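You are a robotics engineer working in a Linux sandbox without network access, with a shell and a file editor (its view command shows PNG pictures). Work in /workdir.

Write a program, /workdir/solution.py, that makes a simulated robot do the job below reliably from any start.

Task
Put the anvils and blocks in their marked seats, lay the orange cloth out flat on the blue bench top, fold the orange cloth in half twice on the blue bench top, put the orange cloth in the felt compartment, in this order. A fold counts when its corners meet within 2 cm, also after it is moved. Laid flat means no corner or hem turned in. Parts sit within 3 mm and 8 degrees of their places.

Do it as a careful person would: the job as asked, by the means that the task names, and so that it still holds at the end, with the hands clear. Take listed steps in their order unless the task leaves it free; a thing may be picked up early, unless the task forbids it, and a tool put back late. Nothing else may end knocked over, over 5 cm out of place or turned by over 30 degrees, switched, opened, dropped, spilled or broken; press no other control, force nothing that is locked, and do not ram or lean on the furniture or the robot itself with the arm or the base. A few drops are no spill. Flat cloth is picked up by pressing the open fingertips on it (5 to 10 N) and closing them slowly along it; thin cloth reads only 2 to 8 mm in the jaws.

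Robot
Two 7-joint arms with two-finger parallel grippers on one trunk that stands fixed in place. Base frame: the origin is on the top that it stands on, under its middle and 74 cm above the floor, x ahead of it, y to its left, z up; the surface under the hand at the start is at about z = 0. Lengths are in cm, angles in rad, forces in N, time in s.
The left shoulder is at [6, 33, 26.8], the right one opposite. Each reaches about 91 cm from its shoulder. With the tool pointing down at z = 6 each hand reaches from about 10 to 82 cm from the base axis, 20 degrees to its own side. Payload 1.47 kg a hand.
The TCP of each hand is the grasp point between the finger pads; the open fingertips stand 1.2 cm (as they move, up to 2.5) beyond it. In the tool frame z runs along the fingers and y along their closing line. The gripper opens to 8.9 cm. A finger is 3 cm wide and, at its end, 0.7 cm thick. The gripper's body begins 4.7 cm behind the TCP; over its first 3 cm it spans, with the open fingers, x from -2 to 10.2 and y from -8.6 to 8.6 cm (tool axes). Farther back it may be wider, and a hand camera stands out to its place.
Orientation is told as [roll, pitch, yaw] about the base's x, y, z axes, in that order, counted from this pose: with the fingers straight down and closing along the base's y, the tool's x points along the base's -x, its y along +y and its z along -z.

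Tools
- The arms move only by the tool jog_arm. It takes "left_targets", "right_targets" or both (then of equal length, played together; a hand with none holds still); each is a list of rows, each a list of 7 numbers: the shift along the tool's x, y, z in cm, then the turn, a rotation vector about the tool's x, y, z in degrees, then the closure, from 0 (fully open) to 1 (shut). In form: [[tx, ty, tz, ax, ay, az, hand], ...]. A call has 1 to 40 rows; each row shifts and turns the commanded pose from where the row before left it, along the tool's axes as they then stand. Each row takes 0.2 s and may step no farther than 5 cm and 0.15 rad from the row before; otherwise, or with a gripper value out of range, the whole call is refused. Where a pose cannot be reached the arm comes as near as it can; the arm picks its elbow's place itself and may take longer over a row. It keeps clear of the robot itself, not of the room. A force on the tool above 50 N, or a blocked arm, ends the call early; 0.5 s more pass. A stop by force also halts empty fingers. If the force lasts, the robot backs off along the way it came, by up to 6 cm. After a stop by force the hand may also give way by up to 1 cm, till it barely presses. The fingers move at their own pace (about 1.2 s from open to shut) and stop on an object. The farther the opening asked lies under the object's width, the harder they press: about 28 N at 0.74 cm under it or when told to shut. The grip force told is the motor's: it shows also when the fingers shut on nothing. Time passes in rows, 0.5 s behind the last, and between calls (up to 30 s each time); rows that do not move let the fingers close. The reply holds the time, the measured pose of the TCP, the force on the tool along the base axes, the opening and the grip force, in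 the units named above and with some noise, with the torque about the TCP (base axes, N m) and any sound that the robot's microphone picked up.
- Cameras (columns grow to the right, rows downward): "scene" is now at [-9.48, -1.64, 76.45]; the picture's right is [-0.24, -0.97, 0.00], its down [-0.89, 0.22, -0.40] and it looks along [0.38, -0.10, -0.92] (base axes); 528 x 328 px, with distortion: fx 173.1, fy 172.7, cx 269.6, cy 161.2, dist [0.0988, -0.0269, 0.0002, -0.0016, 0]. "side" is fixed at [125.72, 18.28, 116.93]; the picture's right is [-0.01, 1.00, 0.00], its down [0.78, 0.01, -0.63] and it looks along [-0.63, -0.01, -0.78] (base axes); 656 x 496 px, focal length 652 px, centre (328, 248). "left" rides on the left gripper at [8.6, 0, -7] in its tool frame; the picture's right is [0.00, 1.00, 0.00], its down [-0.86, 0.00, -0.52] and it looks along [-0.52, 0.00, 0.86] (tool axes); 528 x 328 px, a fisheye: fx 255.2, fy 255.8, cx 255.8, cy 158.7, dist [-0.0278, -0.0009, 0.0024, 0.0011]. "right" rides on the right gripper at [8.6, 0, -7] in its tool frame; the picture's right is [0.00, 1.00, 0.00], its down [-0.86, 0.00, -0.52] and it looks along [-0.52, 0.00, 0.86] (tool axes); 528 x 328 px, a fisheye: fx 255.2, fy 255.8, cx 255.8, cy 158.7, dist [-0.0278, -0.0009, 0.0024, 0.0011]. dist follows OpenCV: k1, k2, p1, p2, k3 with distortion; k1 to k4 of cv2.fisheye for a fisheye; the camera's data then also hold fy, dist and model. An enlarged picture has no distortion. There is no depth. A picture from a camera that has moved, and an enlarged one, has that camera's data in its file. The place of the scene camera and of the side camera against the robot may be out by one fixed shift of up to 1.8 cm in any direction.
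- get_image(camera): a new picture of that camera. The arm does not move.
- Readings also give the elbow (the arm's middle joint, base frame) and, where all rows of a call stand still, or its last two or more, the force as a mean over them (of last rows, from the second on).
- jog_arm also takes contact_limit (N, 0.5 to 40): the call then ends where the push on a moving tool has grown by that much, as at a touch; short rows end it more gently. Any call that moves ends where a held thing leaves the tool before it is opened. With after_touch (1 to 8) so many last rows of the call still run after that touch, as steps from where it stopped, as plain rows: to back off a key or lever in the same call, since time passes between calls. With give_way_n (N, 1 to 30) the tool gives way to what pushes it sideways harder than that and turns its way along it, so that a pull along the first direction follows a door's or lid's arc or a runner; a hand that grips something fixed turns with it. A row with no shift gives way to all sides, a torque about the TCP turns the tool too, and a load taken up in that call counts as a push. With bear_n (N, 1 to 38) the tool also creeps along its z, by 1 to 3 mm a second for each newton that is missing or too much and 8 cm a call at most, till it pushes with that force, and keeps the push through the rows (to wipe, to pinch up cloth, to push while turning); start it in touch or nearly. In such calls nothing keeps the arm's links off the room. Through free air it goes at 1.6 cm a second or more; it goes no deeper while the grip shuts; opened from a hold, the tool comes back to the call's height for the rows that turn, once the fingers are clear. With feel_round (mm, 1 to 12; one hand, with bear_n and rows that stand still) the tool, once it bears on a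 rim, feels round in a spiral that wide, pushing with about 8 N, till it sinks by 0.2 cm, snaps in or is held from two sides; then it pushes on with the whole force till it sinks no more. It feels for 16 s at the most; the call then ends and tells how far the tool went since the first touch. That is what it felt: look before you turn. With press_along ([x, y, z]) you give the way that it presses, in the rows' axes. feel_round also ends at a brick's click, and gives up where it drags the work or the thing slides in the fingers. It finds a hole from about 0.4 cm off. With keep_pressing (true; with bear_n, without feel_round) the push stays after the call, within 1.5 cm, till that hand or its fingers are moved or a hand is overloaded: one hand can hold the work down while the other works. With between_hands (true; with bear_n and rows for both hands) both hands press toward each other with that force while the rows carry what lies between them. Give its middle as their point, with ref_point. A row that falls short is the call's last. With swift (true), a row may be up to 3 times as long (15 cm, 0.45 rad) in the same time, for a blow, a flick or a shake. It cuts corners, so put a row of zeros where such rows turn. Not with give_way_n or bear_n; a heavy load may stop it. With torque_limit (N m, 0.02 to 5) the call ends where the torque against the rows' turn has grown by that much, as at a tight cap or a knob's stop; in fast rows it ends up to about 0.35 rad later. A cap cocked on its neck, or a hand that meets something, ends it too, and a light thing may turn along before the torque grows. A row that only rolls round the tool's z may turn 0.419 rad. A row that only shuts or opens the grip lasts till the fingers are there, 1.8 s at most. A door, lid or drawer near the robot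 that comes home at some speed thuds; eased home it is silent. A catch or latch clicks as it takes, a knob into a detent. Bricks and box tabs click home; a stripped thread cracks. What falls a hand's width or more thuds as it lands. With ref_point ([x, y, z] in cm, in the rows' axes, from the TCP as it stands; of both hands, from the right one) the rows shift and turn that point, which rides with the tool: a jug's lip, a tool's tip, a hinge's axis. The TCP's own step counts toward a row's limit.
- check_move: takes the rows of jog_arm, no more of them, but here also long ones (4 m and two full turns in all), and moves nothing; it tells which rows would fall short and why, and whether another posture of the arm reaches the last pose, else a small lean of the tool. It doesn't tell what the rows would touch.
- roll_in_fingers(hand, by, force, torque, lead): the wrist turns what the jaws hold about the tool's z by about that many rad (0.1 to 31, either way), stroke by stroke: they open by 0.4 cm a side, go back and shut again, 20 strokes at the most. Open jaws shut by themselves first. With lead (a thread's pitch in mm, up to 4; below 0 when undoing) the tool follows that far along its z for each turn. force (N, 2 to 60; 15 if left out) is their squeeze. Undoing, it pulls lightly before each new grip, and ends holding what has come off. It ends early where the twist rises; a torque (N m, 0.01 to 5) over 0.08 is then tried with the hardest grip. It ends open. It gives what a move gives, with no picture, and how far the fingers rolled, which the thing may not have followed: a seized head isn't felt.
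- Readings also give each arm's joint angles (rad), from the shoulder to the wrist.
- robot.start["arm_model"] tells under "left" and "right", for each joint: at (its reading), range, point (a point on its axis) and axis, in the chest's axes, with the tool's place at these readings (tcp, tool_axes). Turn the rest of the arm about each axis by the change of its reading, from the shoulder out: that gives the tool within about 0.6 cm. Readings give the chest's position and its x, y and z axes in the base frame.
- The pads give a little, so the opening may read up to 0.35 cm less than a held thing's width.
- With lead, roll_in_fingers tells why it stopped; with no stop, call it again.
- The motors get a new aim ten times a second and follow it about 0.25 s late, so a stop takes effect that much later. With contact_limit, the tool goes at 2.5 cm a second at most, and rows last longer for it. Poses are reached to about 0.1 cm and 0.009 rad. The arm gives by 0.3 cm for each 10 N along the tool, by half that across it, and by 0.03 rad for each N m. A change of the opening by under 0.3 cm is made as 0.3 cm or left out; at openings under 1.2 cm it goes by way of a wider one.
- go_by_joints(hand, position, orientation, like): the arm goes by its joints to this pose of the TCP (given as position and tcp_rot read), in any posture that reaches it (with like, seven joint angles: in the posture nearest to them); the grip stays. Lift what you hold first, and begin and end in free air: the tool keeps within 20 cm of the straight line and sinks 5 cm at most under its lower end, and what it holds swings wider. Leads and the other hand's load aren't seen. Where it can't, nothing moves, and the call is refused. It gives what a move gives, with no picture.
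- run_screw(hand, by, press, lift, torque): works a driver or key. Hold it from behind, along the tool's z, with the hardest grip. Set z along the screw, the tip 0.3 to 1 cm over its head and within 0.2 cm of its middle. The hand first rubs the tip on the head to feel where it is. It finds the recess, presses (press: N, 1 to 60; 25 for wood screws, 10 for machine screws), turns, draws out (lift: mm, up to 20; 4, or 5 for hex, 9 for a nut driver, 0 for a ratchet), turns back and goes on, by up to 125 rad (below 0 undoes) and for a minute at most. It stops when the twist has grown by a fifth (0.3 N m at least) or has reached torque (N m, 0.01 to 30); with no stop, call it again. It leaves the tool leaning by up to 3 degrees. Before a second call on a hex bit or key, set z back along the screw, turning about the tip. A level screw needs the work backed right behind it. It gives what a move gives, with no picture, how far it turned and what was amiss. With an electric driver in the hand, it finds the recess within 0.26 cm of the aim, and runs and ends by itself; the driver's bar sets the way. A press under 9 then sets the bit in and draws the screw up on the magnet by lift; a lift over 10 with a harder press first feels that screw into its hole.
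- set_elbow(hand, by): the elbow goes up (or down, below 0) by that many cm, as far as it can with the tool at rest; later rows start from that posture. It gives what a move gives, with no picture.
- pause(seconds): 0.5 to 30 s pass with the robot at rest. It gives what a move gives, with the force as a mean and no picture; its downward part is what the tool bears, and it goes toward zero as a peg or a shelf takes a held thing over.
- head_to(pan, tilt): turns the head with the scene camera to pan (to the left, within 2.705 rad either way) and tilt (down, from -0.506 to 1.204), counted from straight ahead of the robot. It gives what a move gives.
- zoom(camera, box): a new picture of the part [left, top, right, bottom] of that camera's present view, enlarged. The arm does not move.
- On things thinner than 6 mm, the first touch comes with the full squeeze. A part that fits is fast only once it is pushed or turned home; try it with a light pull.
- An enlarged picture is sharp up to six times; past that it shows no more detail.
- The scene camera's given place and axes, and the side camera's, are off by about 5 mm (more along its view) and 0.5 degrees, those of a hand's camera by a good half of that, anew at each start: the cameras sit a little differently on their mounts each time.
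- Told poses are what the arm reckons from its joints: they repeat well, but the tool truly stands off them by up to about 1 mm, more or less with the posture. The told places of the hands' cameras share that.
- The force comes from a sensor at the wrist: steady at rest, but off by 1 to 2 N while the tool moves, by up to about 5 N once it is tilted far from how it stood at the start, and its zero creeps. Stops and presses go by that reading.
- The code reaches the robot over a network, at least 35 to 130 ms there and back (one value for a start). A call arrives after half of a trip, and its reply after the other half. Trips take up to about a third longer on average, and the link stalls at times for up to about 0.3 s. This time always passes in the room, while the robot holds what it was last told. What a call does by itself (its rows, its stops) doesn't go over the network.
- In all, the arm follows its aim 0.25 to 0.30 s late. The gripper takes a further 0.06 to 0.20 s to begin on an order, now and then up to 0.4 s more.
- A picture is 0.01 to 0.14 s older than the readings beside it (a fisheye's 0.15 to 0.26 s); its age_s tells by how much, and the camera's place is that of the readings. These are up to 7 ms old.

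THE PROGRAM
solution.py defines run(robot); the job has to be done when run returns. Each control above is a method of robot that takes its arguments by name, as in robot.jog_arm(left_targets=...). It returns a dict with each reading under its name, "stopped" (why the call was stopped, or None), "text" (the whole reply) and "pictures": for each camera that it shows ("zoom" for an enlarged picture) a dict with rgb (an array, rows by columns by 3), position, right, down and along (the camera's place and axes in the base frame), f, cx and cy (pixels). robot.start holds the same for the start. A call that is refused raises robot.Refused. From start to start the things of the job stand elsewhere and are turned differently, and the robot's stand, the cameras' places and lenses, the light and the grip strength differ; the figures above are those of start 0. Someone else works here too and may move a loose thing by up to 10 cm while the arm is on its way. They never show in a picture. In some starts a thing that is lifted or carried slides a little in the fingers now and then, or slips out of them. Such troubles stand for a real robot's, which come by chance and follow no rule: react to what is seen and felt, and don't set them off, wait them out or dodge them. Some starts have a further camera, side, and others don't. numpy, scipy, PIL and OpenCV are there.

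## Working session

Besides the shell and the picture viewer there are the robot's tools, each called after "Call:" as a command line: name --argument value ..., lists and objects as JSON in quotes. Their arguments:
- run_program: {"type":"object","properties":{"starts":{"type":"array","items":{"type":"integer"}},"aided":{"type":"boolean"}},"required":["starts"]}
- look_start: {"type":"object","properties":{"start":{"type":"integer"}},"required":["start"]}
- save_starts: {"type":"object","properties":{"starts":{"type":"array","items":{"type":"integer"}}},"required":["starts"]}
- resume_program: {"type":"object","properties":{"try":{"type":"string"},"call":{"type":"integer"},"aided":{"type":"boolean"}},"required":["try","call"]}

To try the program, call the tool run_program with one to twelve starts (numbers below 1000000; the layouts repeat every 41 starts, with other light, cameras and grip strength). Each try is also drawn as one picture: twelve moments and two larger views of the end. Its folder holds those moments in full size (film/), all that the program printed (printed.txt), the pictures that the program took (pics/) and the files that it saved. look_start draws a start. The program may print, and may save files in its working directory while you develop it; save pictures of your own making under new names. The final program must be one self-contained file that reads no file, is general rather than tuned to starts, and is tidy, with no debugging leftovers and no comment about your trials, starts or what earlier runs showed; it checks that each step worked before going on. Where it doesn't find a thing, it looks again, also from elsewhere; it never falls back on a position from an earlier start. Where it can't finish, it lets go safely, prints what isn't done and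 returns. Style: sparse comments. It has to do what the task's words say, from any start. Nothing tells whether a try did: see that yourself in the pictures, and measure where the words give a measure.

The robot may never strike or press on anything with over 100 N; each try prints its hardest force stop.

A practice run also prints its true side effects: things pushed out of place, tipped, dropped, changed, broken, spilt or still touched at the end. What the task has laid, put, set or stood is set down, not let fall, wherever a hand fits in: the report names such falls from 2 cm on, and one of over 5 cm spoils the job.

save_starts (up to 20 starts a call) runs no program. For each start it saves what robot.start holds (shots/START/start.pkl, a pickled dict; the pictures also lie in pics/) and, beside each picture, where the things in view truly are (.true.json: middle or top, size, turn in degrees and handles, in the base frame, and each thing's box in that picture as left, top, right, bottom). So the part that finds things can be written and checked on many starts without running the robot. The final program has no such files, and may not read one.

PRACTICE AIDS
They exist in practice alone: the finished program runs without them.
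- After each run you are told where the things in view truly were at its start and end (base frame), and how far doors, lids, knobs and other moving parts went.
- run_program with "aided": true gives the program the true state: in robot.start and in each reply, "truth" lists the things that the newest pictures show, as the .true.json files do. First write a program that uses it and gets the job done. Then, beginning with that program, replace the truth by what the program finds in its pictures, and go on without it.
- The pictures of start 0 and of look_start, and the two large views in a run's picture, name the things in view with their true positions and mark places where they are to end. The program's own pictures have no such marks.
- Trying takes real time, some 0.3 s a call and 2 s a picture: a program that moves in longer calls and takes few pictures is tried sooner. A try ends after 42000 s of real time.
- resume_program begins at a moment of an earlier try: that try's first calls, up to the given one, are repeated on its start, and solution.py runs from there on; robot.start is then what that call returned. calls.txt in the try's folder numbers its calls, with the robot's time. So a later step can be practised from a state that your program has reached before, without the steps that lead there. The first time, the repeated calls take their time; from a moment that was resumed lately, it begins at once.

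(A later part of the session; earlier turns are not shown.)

```bash
cd /workdir; cat src/devhooks.py src/run_cloth.py src/known.py; cat mock.py; cat runs/024_start7/log.txt | cut -c1-330
```

```text
import pickle, time, traceback
np.set_printoptions(precision=2, suppress=True, linewidth=250)
DEV = dict(t0=time.time(), n=0, rig=None, limit=1500, log=open("log.txt", "w"))
TN = {'flat anvil': 'flat anvil', 'vee anvil': 'vee anvil', 'steel block': 'steel hardness block', 'brass block': 'brass hardness block'}


def plain(x):
    if isinstance(x, View):
        return dict(kind="view", rgb=x.rgb, told=plain(x.told), pose=plain(x.pose), f=x.f, centre=x.centre, lens=x.lens,
                    fingers=[(s.half, plain(s.pose), s.round) for s in x.fingers])
    if isinstance(x, Pose):
        return dict(kind="pose", p=x.p, R=x.R)
    if isinstance(x, dict):
        return {k: plain(v) for k, v in x.items()}
    if isinstance(x, (list, tuple)):
        return [plain(v) for v in x]
    return x


def truth(name):
    for t in DEV["rig"].state.get("truth") or []:
        if t["name"] == TN.get(name, name):
            return t


def keep(tag, **items):
    DEV["n"] += 1
    rig = DEV["rig"]
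    items.update(truth=rig.state.get("truth"), tools={h: rig.pose(h) for h in HANDS})
    pickle.dump(plain(items), open(f"d{DEV['n']:03d}_{tag.replace(' ', '_')}.pkl", "wb"))
    return f"#{DEV['n']}"


def debug(tag, *a):
    if tag == "note":
        a[0].note = a[1:]
        return
    if tag == "found":
        job, views = a
        a = [keep(tag, views=views, parts=job.parts, case=job.site.case)]
        a += [(n[:3], job.site.case.inv()(p.p), round(np.degrees(tilt_of(p.R)))) for n, p in job.parts.items()]
    elif tag == "peek":
        a = [keep(tag, view=peek(a[0], a[1])), *a[2:], cloth_truth(a[0])]
    elif len(a) == 5 and isinstance(a[1], View):
        name, view, before, after, agreement = a
        t = truth(name)
        a = [keep(tag, name=name, view=view, before=before, after=after), name, "shift", after.p - before.p,
             "turn", np.degrees(rotvec(after.R @ before.R.T)), agreement]
        if t and tag != "seat row":
            a += ["seen-true", after.p - t["centre"], "tilt", np.degrees(tilt_of(after.R)), t["tilt"], "yaw", t["yaw"]]
    elif a and isinstance(a[0], dict) and a[0].pop("keep", 0):
        a = [keep(tag, **a[0]), *a[1:]]
    sim = DEV["rig"].state.get("time", 0) if DEV["rig"] else 0
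    text = " ".join(f"{x:.2f}" if isinstance(x, float) else str(x) for x in a).replace("array", "").replace("\n", " | ")
    print(f"[{sim:.0f} {time.time() - DEV['t0']:.0f}] {tag}: {text}", file=DEV["log"], flush=True)
    if time.time() - DEV["t0"] > DEV["limit"]:
        DEV["limit"] = 1e9
        raise OutOfTime()


class OutOfTime(BaseException):
    pass


def start_number(robot):
    return {(36.9, 28.0, 36.0): 0, (38.7, 25.4, 28.2): 1, (41.9, 19.7, 29.9): 2, (44.3, 29.9, 25.5): 3, (35.0, 30.2, 35.0): 4, (42.1, 32.0, 29.1): 5, (32.9, 21.2, 36.1): 6, (42.1, 33.0, 25.8): 7, (38.8, 25.3, 30.4): 8, (47.7, 39.8, 27.7): 9, (37.1, 27.6, 36.2): 10, (39.1, 24.6, 32.8): 11, (39.8, 23.7, 29.6): 12, (37.8, 26.8, 30.9): 13, (50.3, 32.8, 28.1): 14, (44.3, 29.8, 31.8): 15, (39.1, 24.7, 28.7): 16, (37.3, 27.4, 30.6): 17, (37.9, 26.5, 32.2): 18, (42.1, 32.8, 27.7): 19, (51.4, 42.1, 31.3): 20, (43.1, 35.1, 28.6): 21, (42.6, 18.0, 28.6): 22, (39.9, 33.6, 29.7): 23, (41.9, 27.6, 28.2): 24, (39.2, 30.9, 27.6): 25, (36.4, 28.4, 31.4): 26, (41.1, 34.0, 28.0): 27, (49.8, 37.1, 35.6): 28, (50.0, 35.0, 30.5): 29}.get(tuple(round(float(x), 1) for x in robot.start["left_position"]), -1)


def cloth_truth(job):
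    t = truth("orange cloth")
    return t and (np.round(job.site.case.inv()(t["own_corners"]), 1).tolist(), t["top_z"], t.get("lies_open"))


def fold_error(length):
    t = truth("orange cloth")
    if not t:
        return None
    c = np.array(t["own_corners"])
    d = norm(c[:, None] - c)
    return "ERR", round(float(d.max() if length < 20 else min(max(d[0, 1], d[2, 3]), max(d[0, 3], d[1, 2]))), 2)


def peek(job, point):
    rig = job.rig
    camera = "side" if "side" in rig.robot.start["pictures"] else "scene"
    wide = View(rig.robot.start["pictures"][camera])
    point = at_height(point, point[2] * 0.55)
    half = wide.f[0] * 21 / norm(point - wide.pose.p)
    m = np.clip(wide.project(point), half, wide.size - 1 - half)
    reply = rig.note(rig.robot.zoom(camera=camera, box=np.round([*(m - half), *(m + half)]).astype(int).tolist()))
    return View(reply["pictures"]["zoom"])


def run(robot):
    rig = DEV["rig"] = Rig(robot)
    DEV["limit"] = 3900
    n = start_number(robot)
    V["edge"] = n % 4 != 3
    debug("variant", n, V)
    try:
        site = Site(rig)
        seating = Seating(site)
        if n < 3:
            try:
                seating.run()
            except Trouble as trouble:
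                debug("PARTS FAILED", str(trouble))
        Folding(site).run()
        debug("ACT", "DONE")
    except (Exception, OutOfTime):
        debug("CRASH", traceback.format_exc()[-700:])


def known_site(rig):
    site = Site.__new__(Site)
    site.rig, site.case = rig, Pose([27.66, -1.33, 0], turn(UP * np.radians(45.23)))
    rig.mount["left"] = Pose([-0.05, 0.02, -0.25], turn(np.radians([0.05, -0.08, -0.02])))
    b = site.bench = Bench.__new__(Bench)
    b.plan = Plan(site.case.p, 85, .5)
    q = site.case.inv()(b.plan.points)
    b.map = clearance((abs(q[..., 0] - 15.1) < 60) & (abs(q[..., 1] - 9.1) < 35.5), .5)
    return site


"""dry run of the cloth code: kinematics only, scripted outlines"""
import os,pickle,sys
os.makedirs('/tmp/mock',exist_ok=True); os.chdir('/tmp/mock')
exec(compile(open('/workdir/solution.py').read(),'/workdir/solution.py','exec'))
CASEP=Pose([27.635,-1.495,0],turn(UP*np.pi/4))
SCRIPT=[[(30,-8),(45,-6),(48,8),(34,8)],[(26,-8),(48,-4),(50,18),(27,21)],[(17,17),(33,-8),(50,16)],[(18,-13),(48,-13),(47,14),(44,16),(18,17.5)],[(18,-13),(48.7,-13),(48.7,17.7),(18,17.7)],[(16.8,-5.8),(47.5,-5.8),(47.5,9.5),(16.8,9.5)],[(18,-5),(33,-5),(33,10),(18,10)],[(-7.5,-4.5),(7.5,-4.5),(7.5,10.5),(-7.5,10.5)]]
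class Mock:
    class Refused(Exception): pass
    def __init__(s):
        s.start=pickle.load(open('/workdir/shots/%s/start.pkl'%(sys.argv[1] if len(sys.argv)>1 else 0),'rb')); s.s=dict(s.start); s.stage=0; s.closed=False; s.r=Rig(s)
    def jog_arm(s,left_targets=None,right_targets=None,**o):
        for h,rows in (('left',left_targets),('right',right_targets)):
            if rows is None: continue
            assert 1<=len(rows)<=40
            s.r.state=s.s; P=s.r.pose(h)
            for r in rows:
                assert norm(np.array(r[:3]))<=5 and norm(np.radians(r[3:6]))<=(.15 if norm(np.array(r[:5]))>1e-6 else .419) and 0<=r[6]<=1,r
                P=P@Pose(r[:3],turn(np.radians(r[3:6])))
                w=s.r.wrist_turn(h,P)
            s.s[h+'_position']=P.p.tolist(); s.s[h+'_tcp_rot']=Rotation.from_matrix(P.R@TOOL_DOWN).as_euler('xyz').tolist()
            s.s[h+'_width']=max([.2,.2,.2,.2,.2,.42,.8,.8][min(s.stage,7)],(1-r[6])*8.9); s.s[h+'_joint angles']=[0]*6+[w*SIDE[h]]
            s.low=min(getattr(s,'low',9),min((1-r[6])*8.9 for r in rows)); s.s[h+'_ft_force']=[0,0,max(0,(tip_reach(s.s[h+'_width'])-P.p[2]+.1)/.03)]
            n=len(rows)
        c=rows[-1][6]==1 if rows else left_targets[-1][6]==1
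        if s.closed and not c: s.stage+=1
        if s.stage>8: raise OutOfTime()
        s.closed=c; s.s['time']+=n*.2+.7
        s.s.update(stopped=None,text=''); return dict(s.s)
    def check_move(s,**k): return dict(text='every row is in reach')
    def get_image(s,camera):
        s.r.state=s.s; P=s.r.pose(camera); p=dict(s.start['pictures'][camera])
        R=P.R@np.array([[0,1,0],[-.856,0,-.517],[-.517,0,.856]]).T
        p.update(position=P(CAMERA_AT),right=R[:,0],down=R[:,1],along=R[:,2]); return dict(pictures={camera:p})
    def zoom(s,camera,box):
        p=s.get_image(camera)['pictures'][camera]; k=528/(box[2]-box[0])*.9
        p.update(model=None,f=p['f']*k,fy=p['f']*k,cx=(p['cx']-(box[0]+box[2])/2)*k+264,cy=(p['cy']-(box[1]+box[3])/2)*k+264,rgb=np.full((528,528,3),(90,120,170),np.uint8))
        q=View(p).project(CASEP([(u,v,0) for u,v in SCRIPT[min(s.stage,7)]]))
        cv2.fillPoly(p['rgb'],[np.clip(q,-5e3,5e3).astype(np.int32)],(220,130,30)); return dict(pictures=dict(zoom=p))
def fake_site(self,rig):
    self.rig=rig; self.case=CASEP; self.views=[]; b=self.bench=Bench.__new__(Bench); b.plan=Plan(CASEP.p,85,.5)
    q=CASEP.inv()(b.plan.points); b.map=clearance((abs(q[...,0]-15.1)<60)&(abs(q[...,1]-9.1)<35.5),.5)
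Site.__init__=fake_site
Seating.__init__=lambda *a:None; Seating.run=lambda *a:None
Folding.free_corner=lambda s,h,g,*a:(g,0)
peek=lambda *a:None
run(Mock())
print(*[l[:900 if 'CRASH' in l else 150] for l in open('log.txt') if ' jog:' not in l and 'peek' not in l and 'ed: {' not in l and 'down:' not in l][-60:],sep='')
[154 31] brink: -26.63982 [33.11  0.07  0.  ]
[158 41] jog: {'left': ([45.43, 26.09, 38.01]), 'right': ([ 43.95, -11.72,  21.09])}  
[158 44] look: #1 489.92 [[15.4, 30.8, 15.5, 31.3], [0.2, 0.2, 0.5, 0.2], [1.7, 1.7, 1.7, 1.7]] ([[47.5, -5.3, 0.2], [16.9, -5.7, 0.2], [16.4, -6.8, 0.1], [47.8, -5.8, 0.1]], 1.9, 0.5)
[165 77] jog: {'left': ([35.73, 17.53,  2.57]), 'right': ([44.47,  9.43,  2.65])}  
[165 77] down: {'left': (([-0.6,  0.3,  8. ]), ([0.13, 0.05, 0.01])), 'right': (([-0.6,  0.1,  5.4]), ([-0.03,  0.04, -0.01]))} [np.float64(0.0), np.float64(0.3)]
[168 121] jog: {'left': ([37.09, 18.87,  2.61]), 'right': ([45.77, 10.96,  2.71])}  
[168 121] closed: [(0.21, np.float64(7.6)), (0.44, np.float64(8.1))]
[170 145] jog: {'left': ([35.76, 17.51,  2.55]), 'right': ([44.46,  9.46,  2.6 ])}  
[170 151] hand: #2 ([[47.5, -5.2, 0.2], [18.1, -5.6, 0.4], [17.2, -6.5, 0.1], [47.8, -5.6, 0.1]], 1.9, 0.49)
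[173 186] jog: {'left': ([37.2 , 18.85,  2.58]), 'right': ([45.81, 10.96,  2.7 ])}  
[173 186] closed: [(0.27, np.float64(12.7)), (0.61, np.float64(8.6))]
[175 207] jog: {'left': ([36.96, 19.  ,  3.84]), 'right': ([45.76, 10.78,  3.77])}  
[175 207] pinched: [0.27, 0.23] [0.0, 0.0]
[175 211] hand: #3 [21.16  1.69  1.2 ] ([[47.8, -4.9, 0.2], [21.4, -4.9, 4.2], [21.3, -6.4, 1.1], [48.0, -5.4, 0.1]], 4.2, 0.45)
[178 252] jog: {'left': ([29.57, 12.14, 15.46]), 'right': ([38.47,  3.88, 15.42])}  
[178 254] peek: #4 [0.27, 0.23] ([[31.5, -4.7, 0.2], [11.3, -4.6, 15.8], [11.3, -6.1, 12.7], [31.8, -5.3, 0.1]], 15.8, 0.35)
[178 258] corner: #5 left [31.89 10.73  0.  ] -0.89 0.05 0.52 ([[31.5, -4.7, 0.2], [11.3, -4.6, 15.8], [11.3, -6.1, 12.7], [31.8, -5.3, 0.1]], 15.8, 0.35)
[178 264] corner: #6 right [32.35 -5.56  0.  ] -1.09 0.74 0.89 ([[31.5, -4.7, 0.2], [11.3, -4.6, 15.8], [11.3, -6.1, 12.7], [31.8, -5.3, 0.1]], 15.8, 0.35)
[183 334] jog: {'left': ([40.93, 24.2 ,  3.74]), 'right': ([49.87, 15.94,  3.98])}  
[183 338] peek: #7 [0.32, 0.23] ([[31.8, -4.9, 0.2], [28.0, -4.1, 4.4], [28.0, -5.7, 1.3], [32.0, -5.2, 0.1]], 4.4, 0.24)
[183 341] corner: #8 left [31.93 10.82  0.  ] -0.26 0.48 0.47 ([[31.8, -4.9, 0.2], [28.0, -4.1, 4.4], [28.0, -5.7, 1.3], [32.0, -5.2, 0.1]], 4.4, 0.24)
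[183 350] corner: #9 right [32.33 -5.69  0.  ] -0.32 0.52 0.54 ([[31.8, -4.9, 0.2], [28.0, -4.1, 4.4], [28.0, -5.7, 1.3], [32.0, -5.2, 0.1]], 4.4, 0.24)
[187 383] jog: {'left': ([39.53, 22.74,  9.29]), 'right': ([48.42, 14.43,  9.3 ])}  
[187 385] hand: #10 ([[31.8, -4.9, 0.2], [32.8, -5.0, 0.3], [30.2, -5.7, 2.2], [31.8, -5.2, 0.1]], 2.4, 0.27)
[190 402] jog: {'left': ([38.66, 21.65,  2.69]), 'right': ([47.48, 13.47,  2.81])}  
[191 417] jog: {'left': ([38.71, 21.66,  2.64])}  
[191 417] down: {'left': (([-0.5, -0.1,  4.2]), ([0.06, 0.05, 0.01])), 'right': (([ 0.1, -0.1,  2.7]), ([-0.03, -0.03,  0.  ]))} [np.float64(-0.4), np.float64(0.2)]
[193 442] jog: {'left': ([40.42, 23.49,  2.49]), 'right': ([49.21, 15.31,  2.62])}  
[193 444] hand: #11 ([[32.5, -4.9, 0.2], [33.6, -4.9, 0.3], [31.8, -6.0, 1.6], [32.5, -5.2, 0.1]], 2.4, 0.26)
[196 472] jog: {'left': ([41.73, 24.86,  5.28]), 'right': ([50.48, 16.68,  5.29])}  
[196 474] hand: #12 ([[33.9, -5.2, 0.2], [35.0, -5.4, 0.3], [33.4, -6.2, 1.3], [34.0, -5.4, 0.1]], 2.0, 0.27)
[199 489] jog: {'left': ([38.57, 21.71,  2.75]), 'right': ([47.49, 13.46,  2.81])}  
[201 506] jog: {'left': ([38.61, 21.72,  2.68]), 'right': ([47.51, 13.49,  2.76])}  
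[201 506] down: {'left': (([ 0. , -0.3,  3.3]), ([0.08, 0.09, 0.01])), 'right': (([-0.2, -0.2,  3.4]), ([-0.07,  0.01, -0.01]))} [np.float64(-0.2), np.float64(0.3)]
[203 538] jog: {'left': ([40.38, 23.44,  2.49]), 'right': ([49.26, 15.26,  2.63])}  
[203 541] hand: #13 ([[34.5, -5.1, 0.2], [35.5, -5.4, 0.3], [33.8, -6.2, 1.5], [34.5, -5.3, 0.1]], 2.0, 0.27)
[206 578] jog: {'left': ([41.59, 24.93,  5.23]), 'right': ([50.52, 16.66,  5.22])}  
[206 580] hand: #14 ([[34.8, -5.1, 0.2], [35.8, -5.4, 0.3], [34.3, -6.3, 1.2], [34.8, -5.4, 0.1]], 1.9, 0.27)
[211 593] jog: {'left': ([41.92, 19.29, 28.36]), 'right': ([ 44.09, -11.84,  21.15])}  
[211 595] look: #15 259.72 [[16.1, 14.6, 16.9, 14.3], [0.3, 0.5, 1.7, 0.2], [1.7, 1.8, 2.0, 2.0]] ([[34.8, -5.1, 0.2], [35.8, -5.4, 0.3], [34.3, -6.3, 1.2], [34.8, -5.4, 0.1]], 1.9, 0.27)
[211 595] FOLDED: ('ERR', 1.96)
[211 595] ACT: st
[220 623] jog: {'left': ([40.86, 16.  ,  2.65])}  
[220 623] down: {'left': (([-1.3,  1.6,  5.3]), ([-0.18, -0.08,  0.06]))} [np.float64(-0.1)]
[222 661] jog: {'left': ([42.53, 17.1 ,  2.65])}  
[222 661] closed: [(0.4, np.float64(8.4))]
[224 680] jog: {'left': ([42.38, 17.27,  4.05])}  
[224 680] pinched: [0.32] [0.09]
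[225 710] jog: {'left': ([40.49, 15.49,  3.72])}  
[225 713] peek: #16 [0.32] ([[33.3, -4.9, 0.2], [34.1, -5.1, 0.3], [32.5, -5.7, 1.2], [33.2, -5.2, 0.1]], 3.5, 0.24)
[230 790] jog: {'left': ([21.74, -3.16,  4.98])}  
[230 793] peek: #17 [0.32] ([[7.7, -4.9, 2.0], [7.9, -4.8, 2.1], [6.3, -5.4, 3.2], [8.1, -5.0, 1.9]], 5.0, 0.24)
[233 819] jog: {'left': ([21.72, -3.1 ,  7.89])}  
[239 836] jog: {'left': ([24.28,  1.97, 28.47]), 'right': ([ 35.69, -20.38,  20.91])}  
[239 838] look: #18 248.87 [[15.3, 15.5, 15.1, 15.6], [0.6, 1.5, 0.3, 0.3], [1.7, 1.8, 2.1, 1.7]] ([[7.7, -4.9, 2.0], [8.0, -4.8, 2.1], [6.3, -5.4, 3.2], [8.1, -5.0, 1.9]], 4.0, 0.25)
[239 838] FOLDED: ('ERR', 2.29)
[239 838] STOWED: [8.62 8.57 1.8 ] ('ERR', 2.29)
```

```bash
cd /workdir; cat helds.py seq.py; ls runs/024_start7 | head -40; python helds.py 024 4 380 7:1,2,3,4,7,8,9,10,12,15,17,18
```

```text
"""helds.py run cols size s:n,n,n ..."""
from dev import *
import cv2
run,cols,size=map(int,sys.argv[1:4]); ims=[]
for a in sys.argv[4:]:
    s,ns=a.split(':')
    for n in ns.split(','):
        f=glob.glob(f'runs/{run:03d}_start{s}/d{int(n):03d}_*.pkl')
        im=cv2.resize(pickle.load(open(f[0],'rb'))['view']['rgb'][...,::-1],(size,size),interpolation=cv2.INTER_AREA) if f else np.zeros((size,size,3),np.uint8)
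        cv2.putText(im,f'{s}#{n}',(2,12),0,.45,(0,255,255),1); ims.append(im)
ims+=[np.zeros_like(ims[0])]*(-len(ims)%cols)
cv2.imwrite('pics/m.png',np.vstack([np.hstack(ims[i:i+cols]) for i in range(0,len(ims),cols)]))
"""seq.py run : one line per start with the cloth actions and the share lying open after each"""
import sys,glob,re
for f in sorted(glob.glob(f'runs/{int(sys.argv[1]):03d}_start*/log.txt'),key=lambda f:int(re.search(r'start(\d+)',f)[1])):
    o=[]
    for l in open(f):
        t=l.split('] ',1)[1]
        if t.startswith('look'):
            m=re.search(r'#(\d+) (\d+)',t); o.append(f'{int(m[2])//10}')
        elif t.startswith('draw out'): o.append('D')
        elif t.startswith('spread'): o.append('S')
        elif t.startswith('ACT'): o.append(t.split()[1])
        elif t.startswith('TROUBLE'): o.append('!'+''.join(w[0] for w in t.split()[2:]))
        elif t.startswith(('FOLDED','STOWED')): o.append(t[0]+'='+t.split()[-1].strip(')'))
        elif 'out of reach' in t: o.append('short')
        elif t.startswith('CRASH') and 'OutOfTime' not in t: o.append('CRASH')
    print(re.search(r'start(\d+)',f)[1]+':',' '.join(o))
calls.txt
d001_look.pkl
d002_hand.pkl
d003_hand.pkl
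d004_peek.pkl
d005_corner.pkl
d006_corner.pkl
d007_peek.pkl
d008_corner.pkl
d009_corner.pkl
d010_hand.pkl
d011_hand.pkl
d012_hand.pkl
d013_hand.pkl
d014_hand.pkl
d015_look.pkl
d016_peek.pkl
d017_peek.pkl
d018_look.pkl
film
film.png
log.txt
pics
printed.txt
solution.py
```

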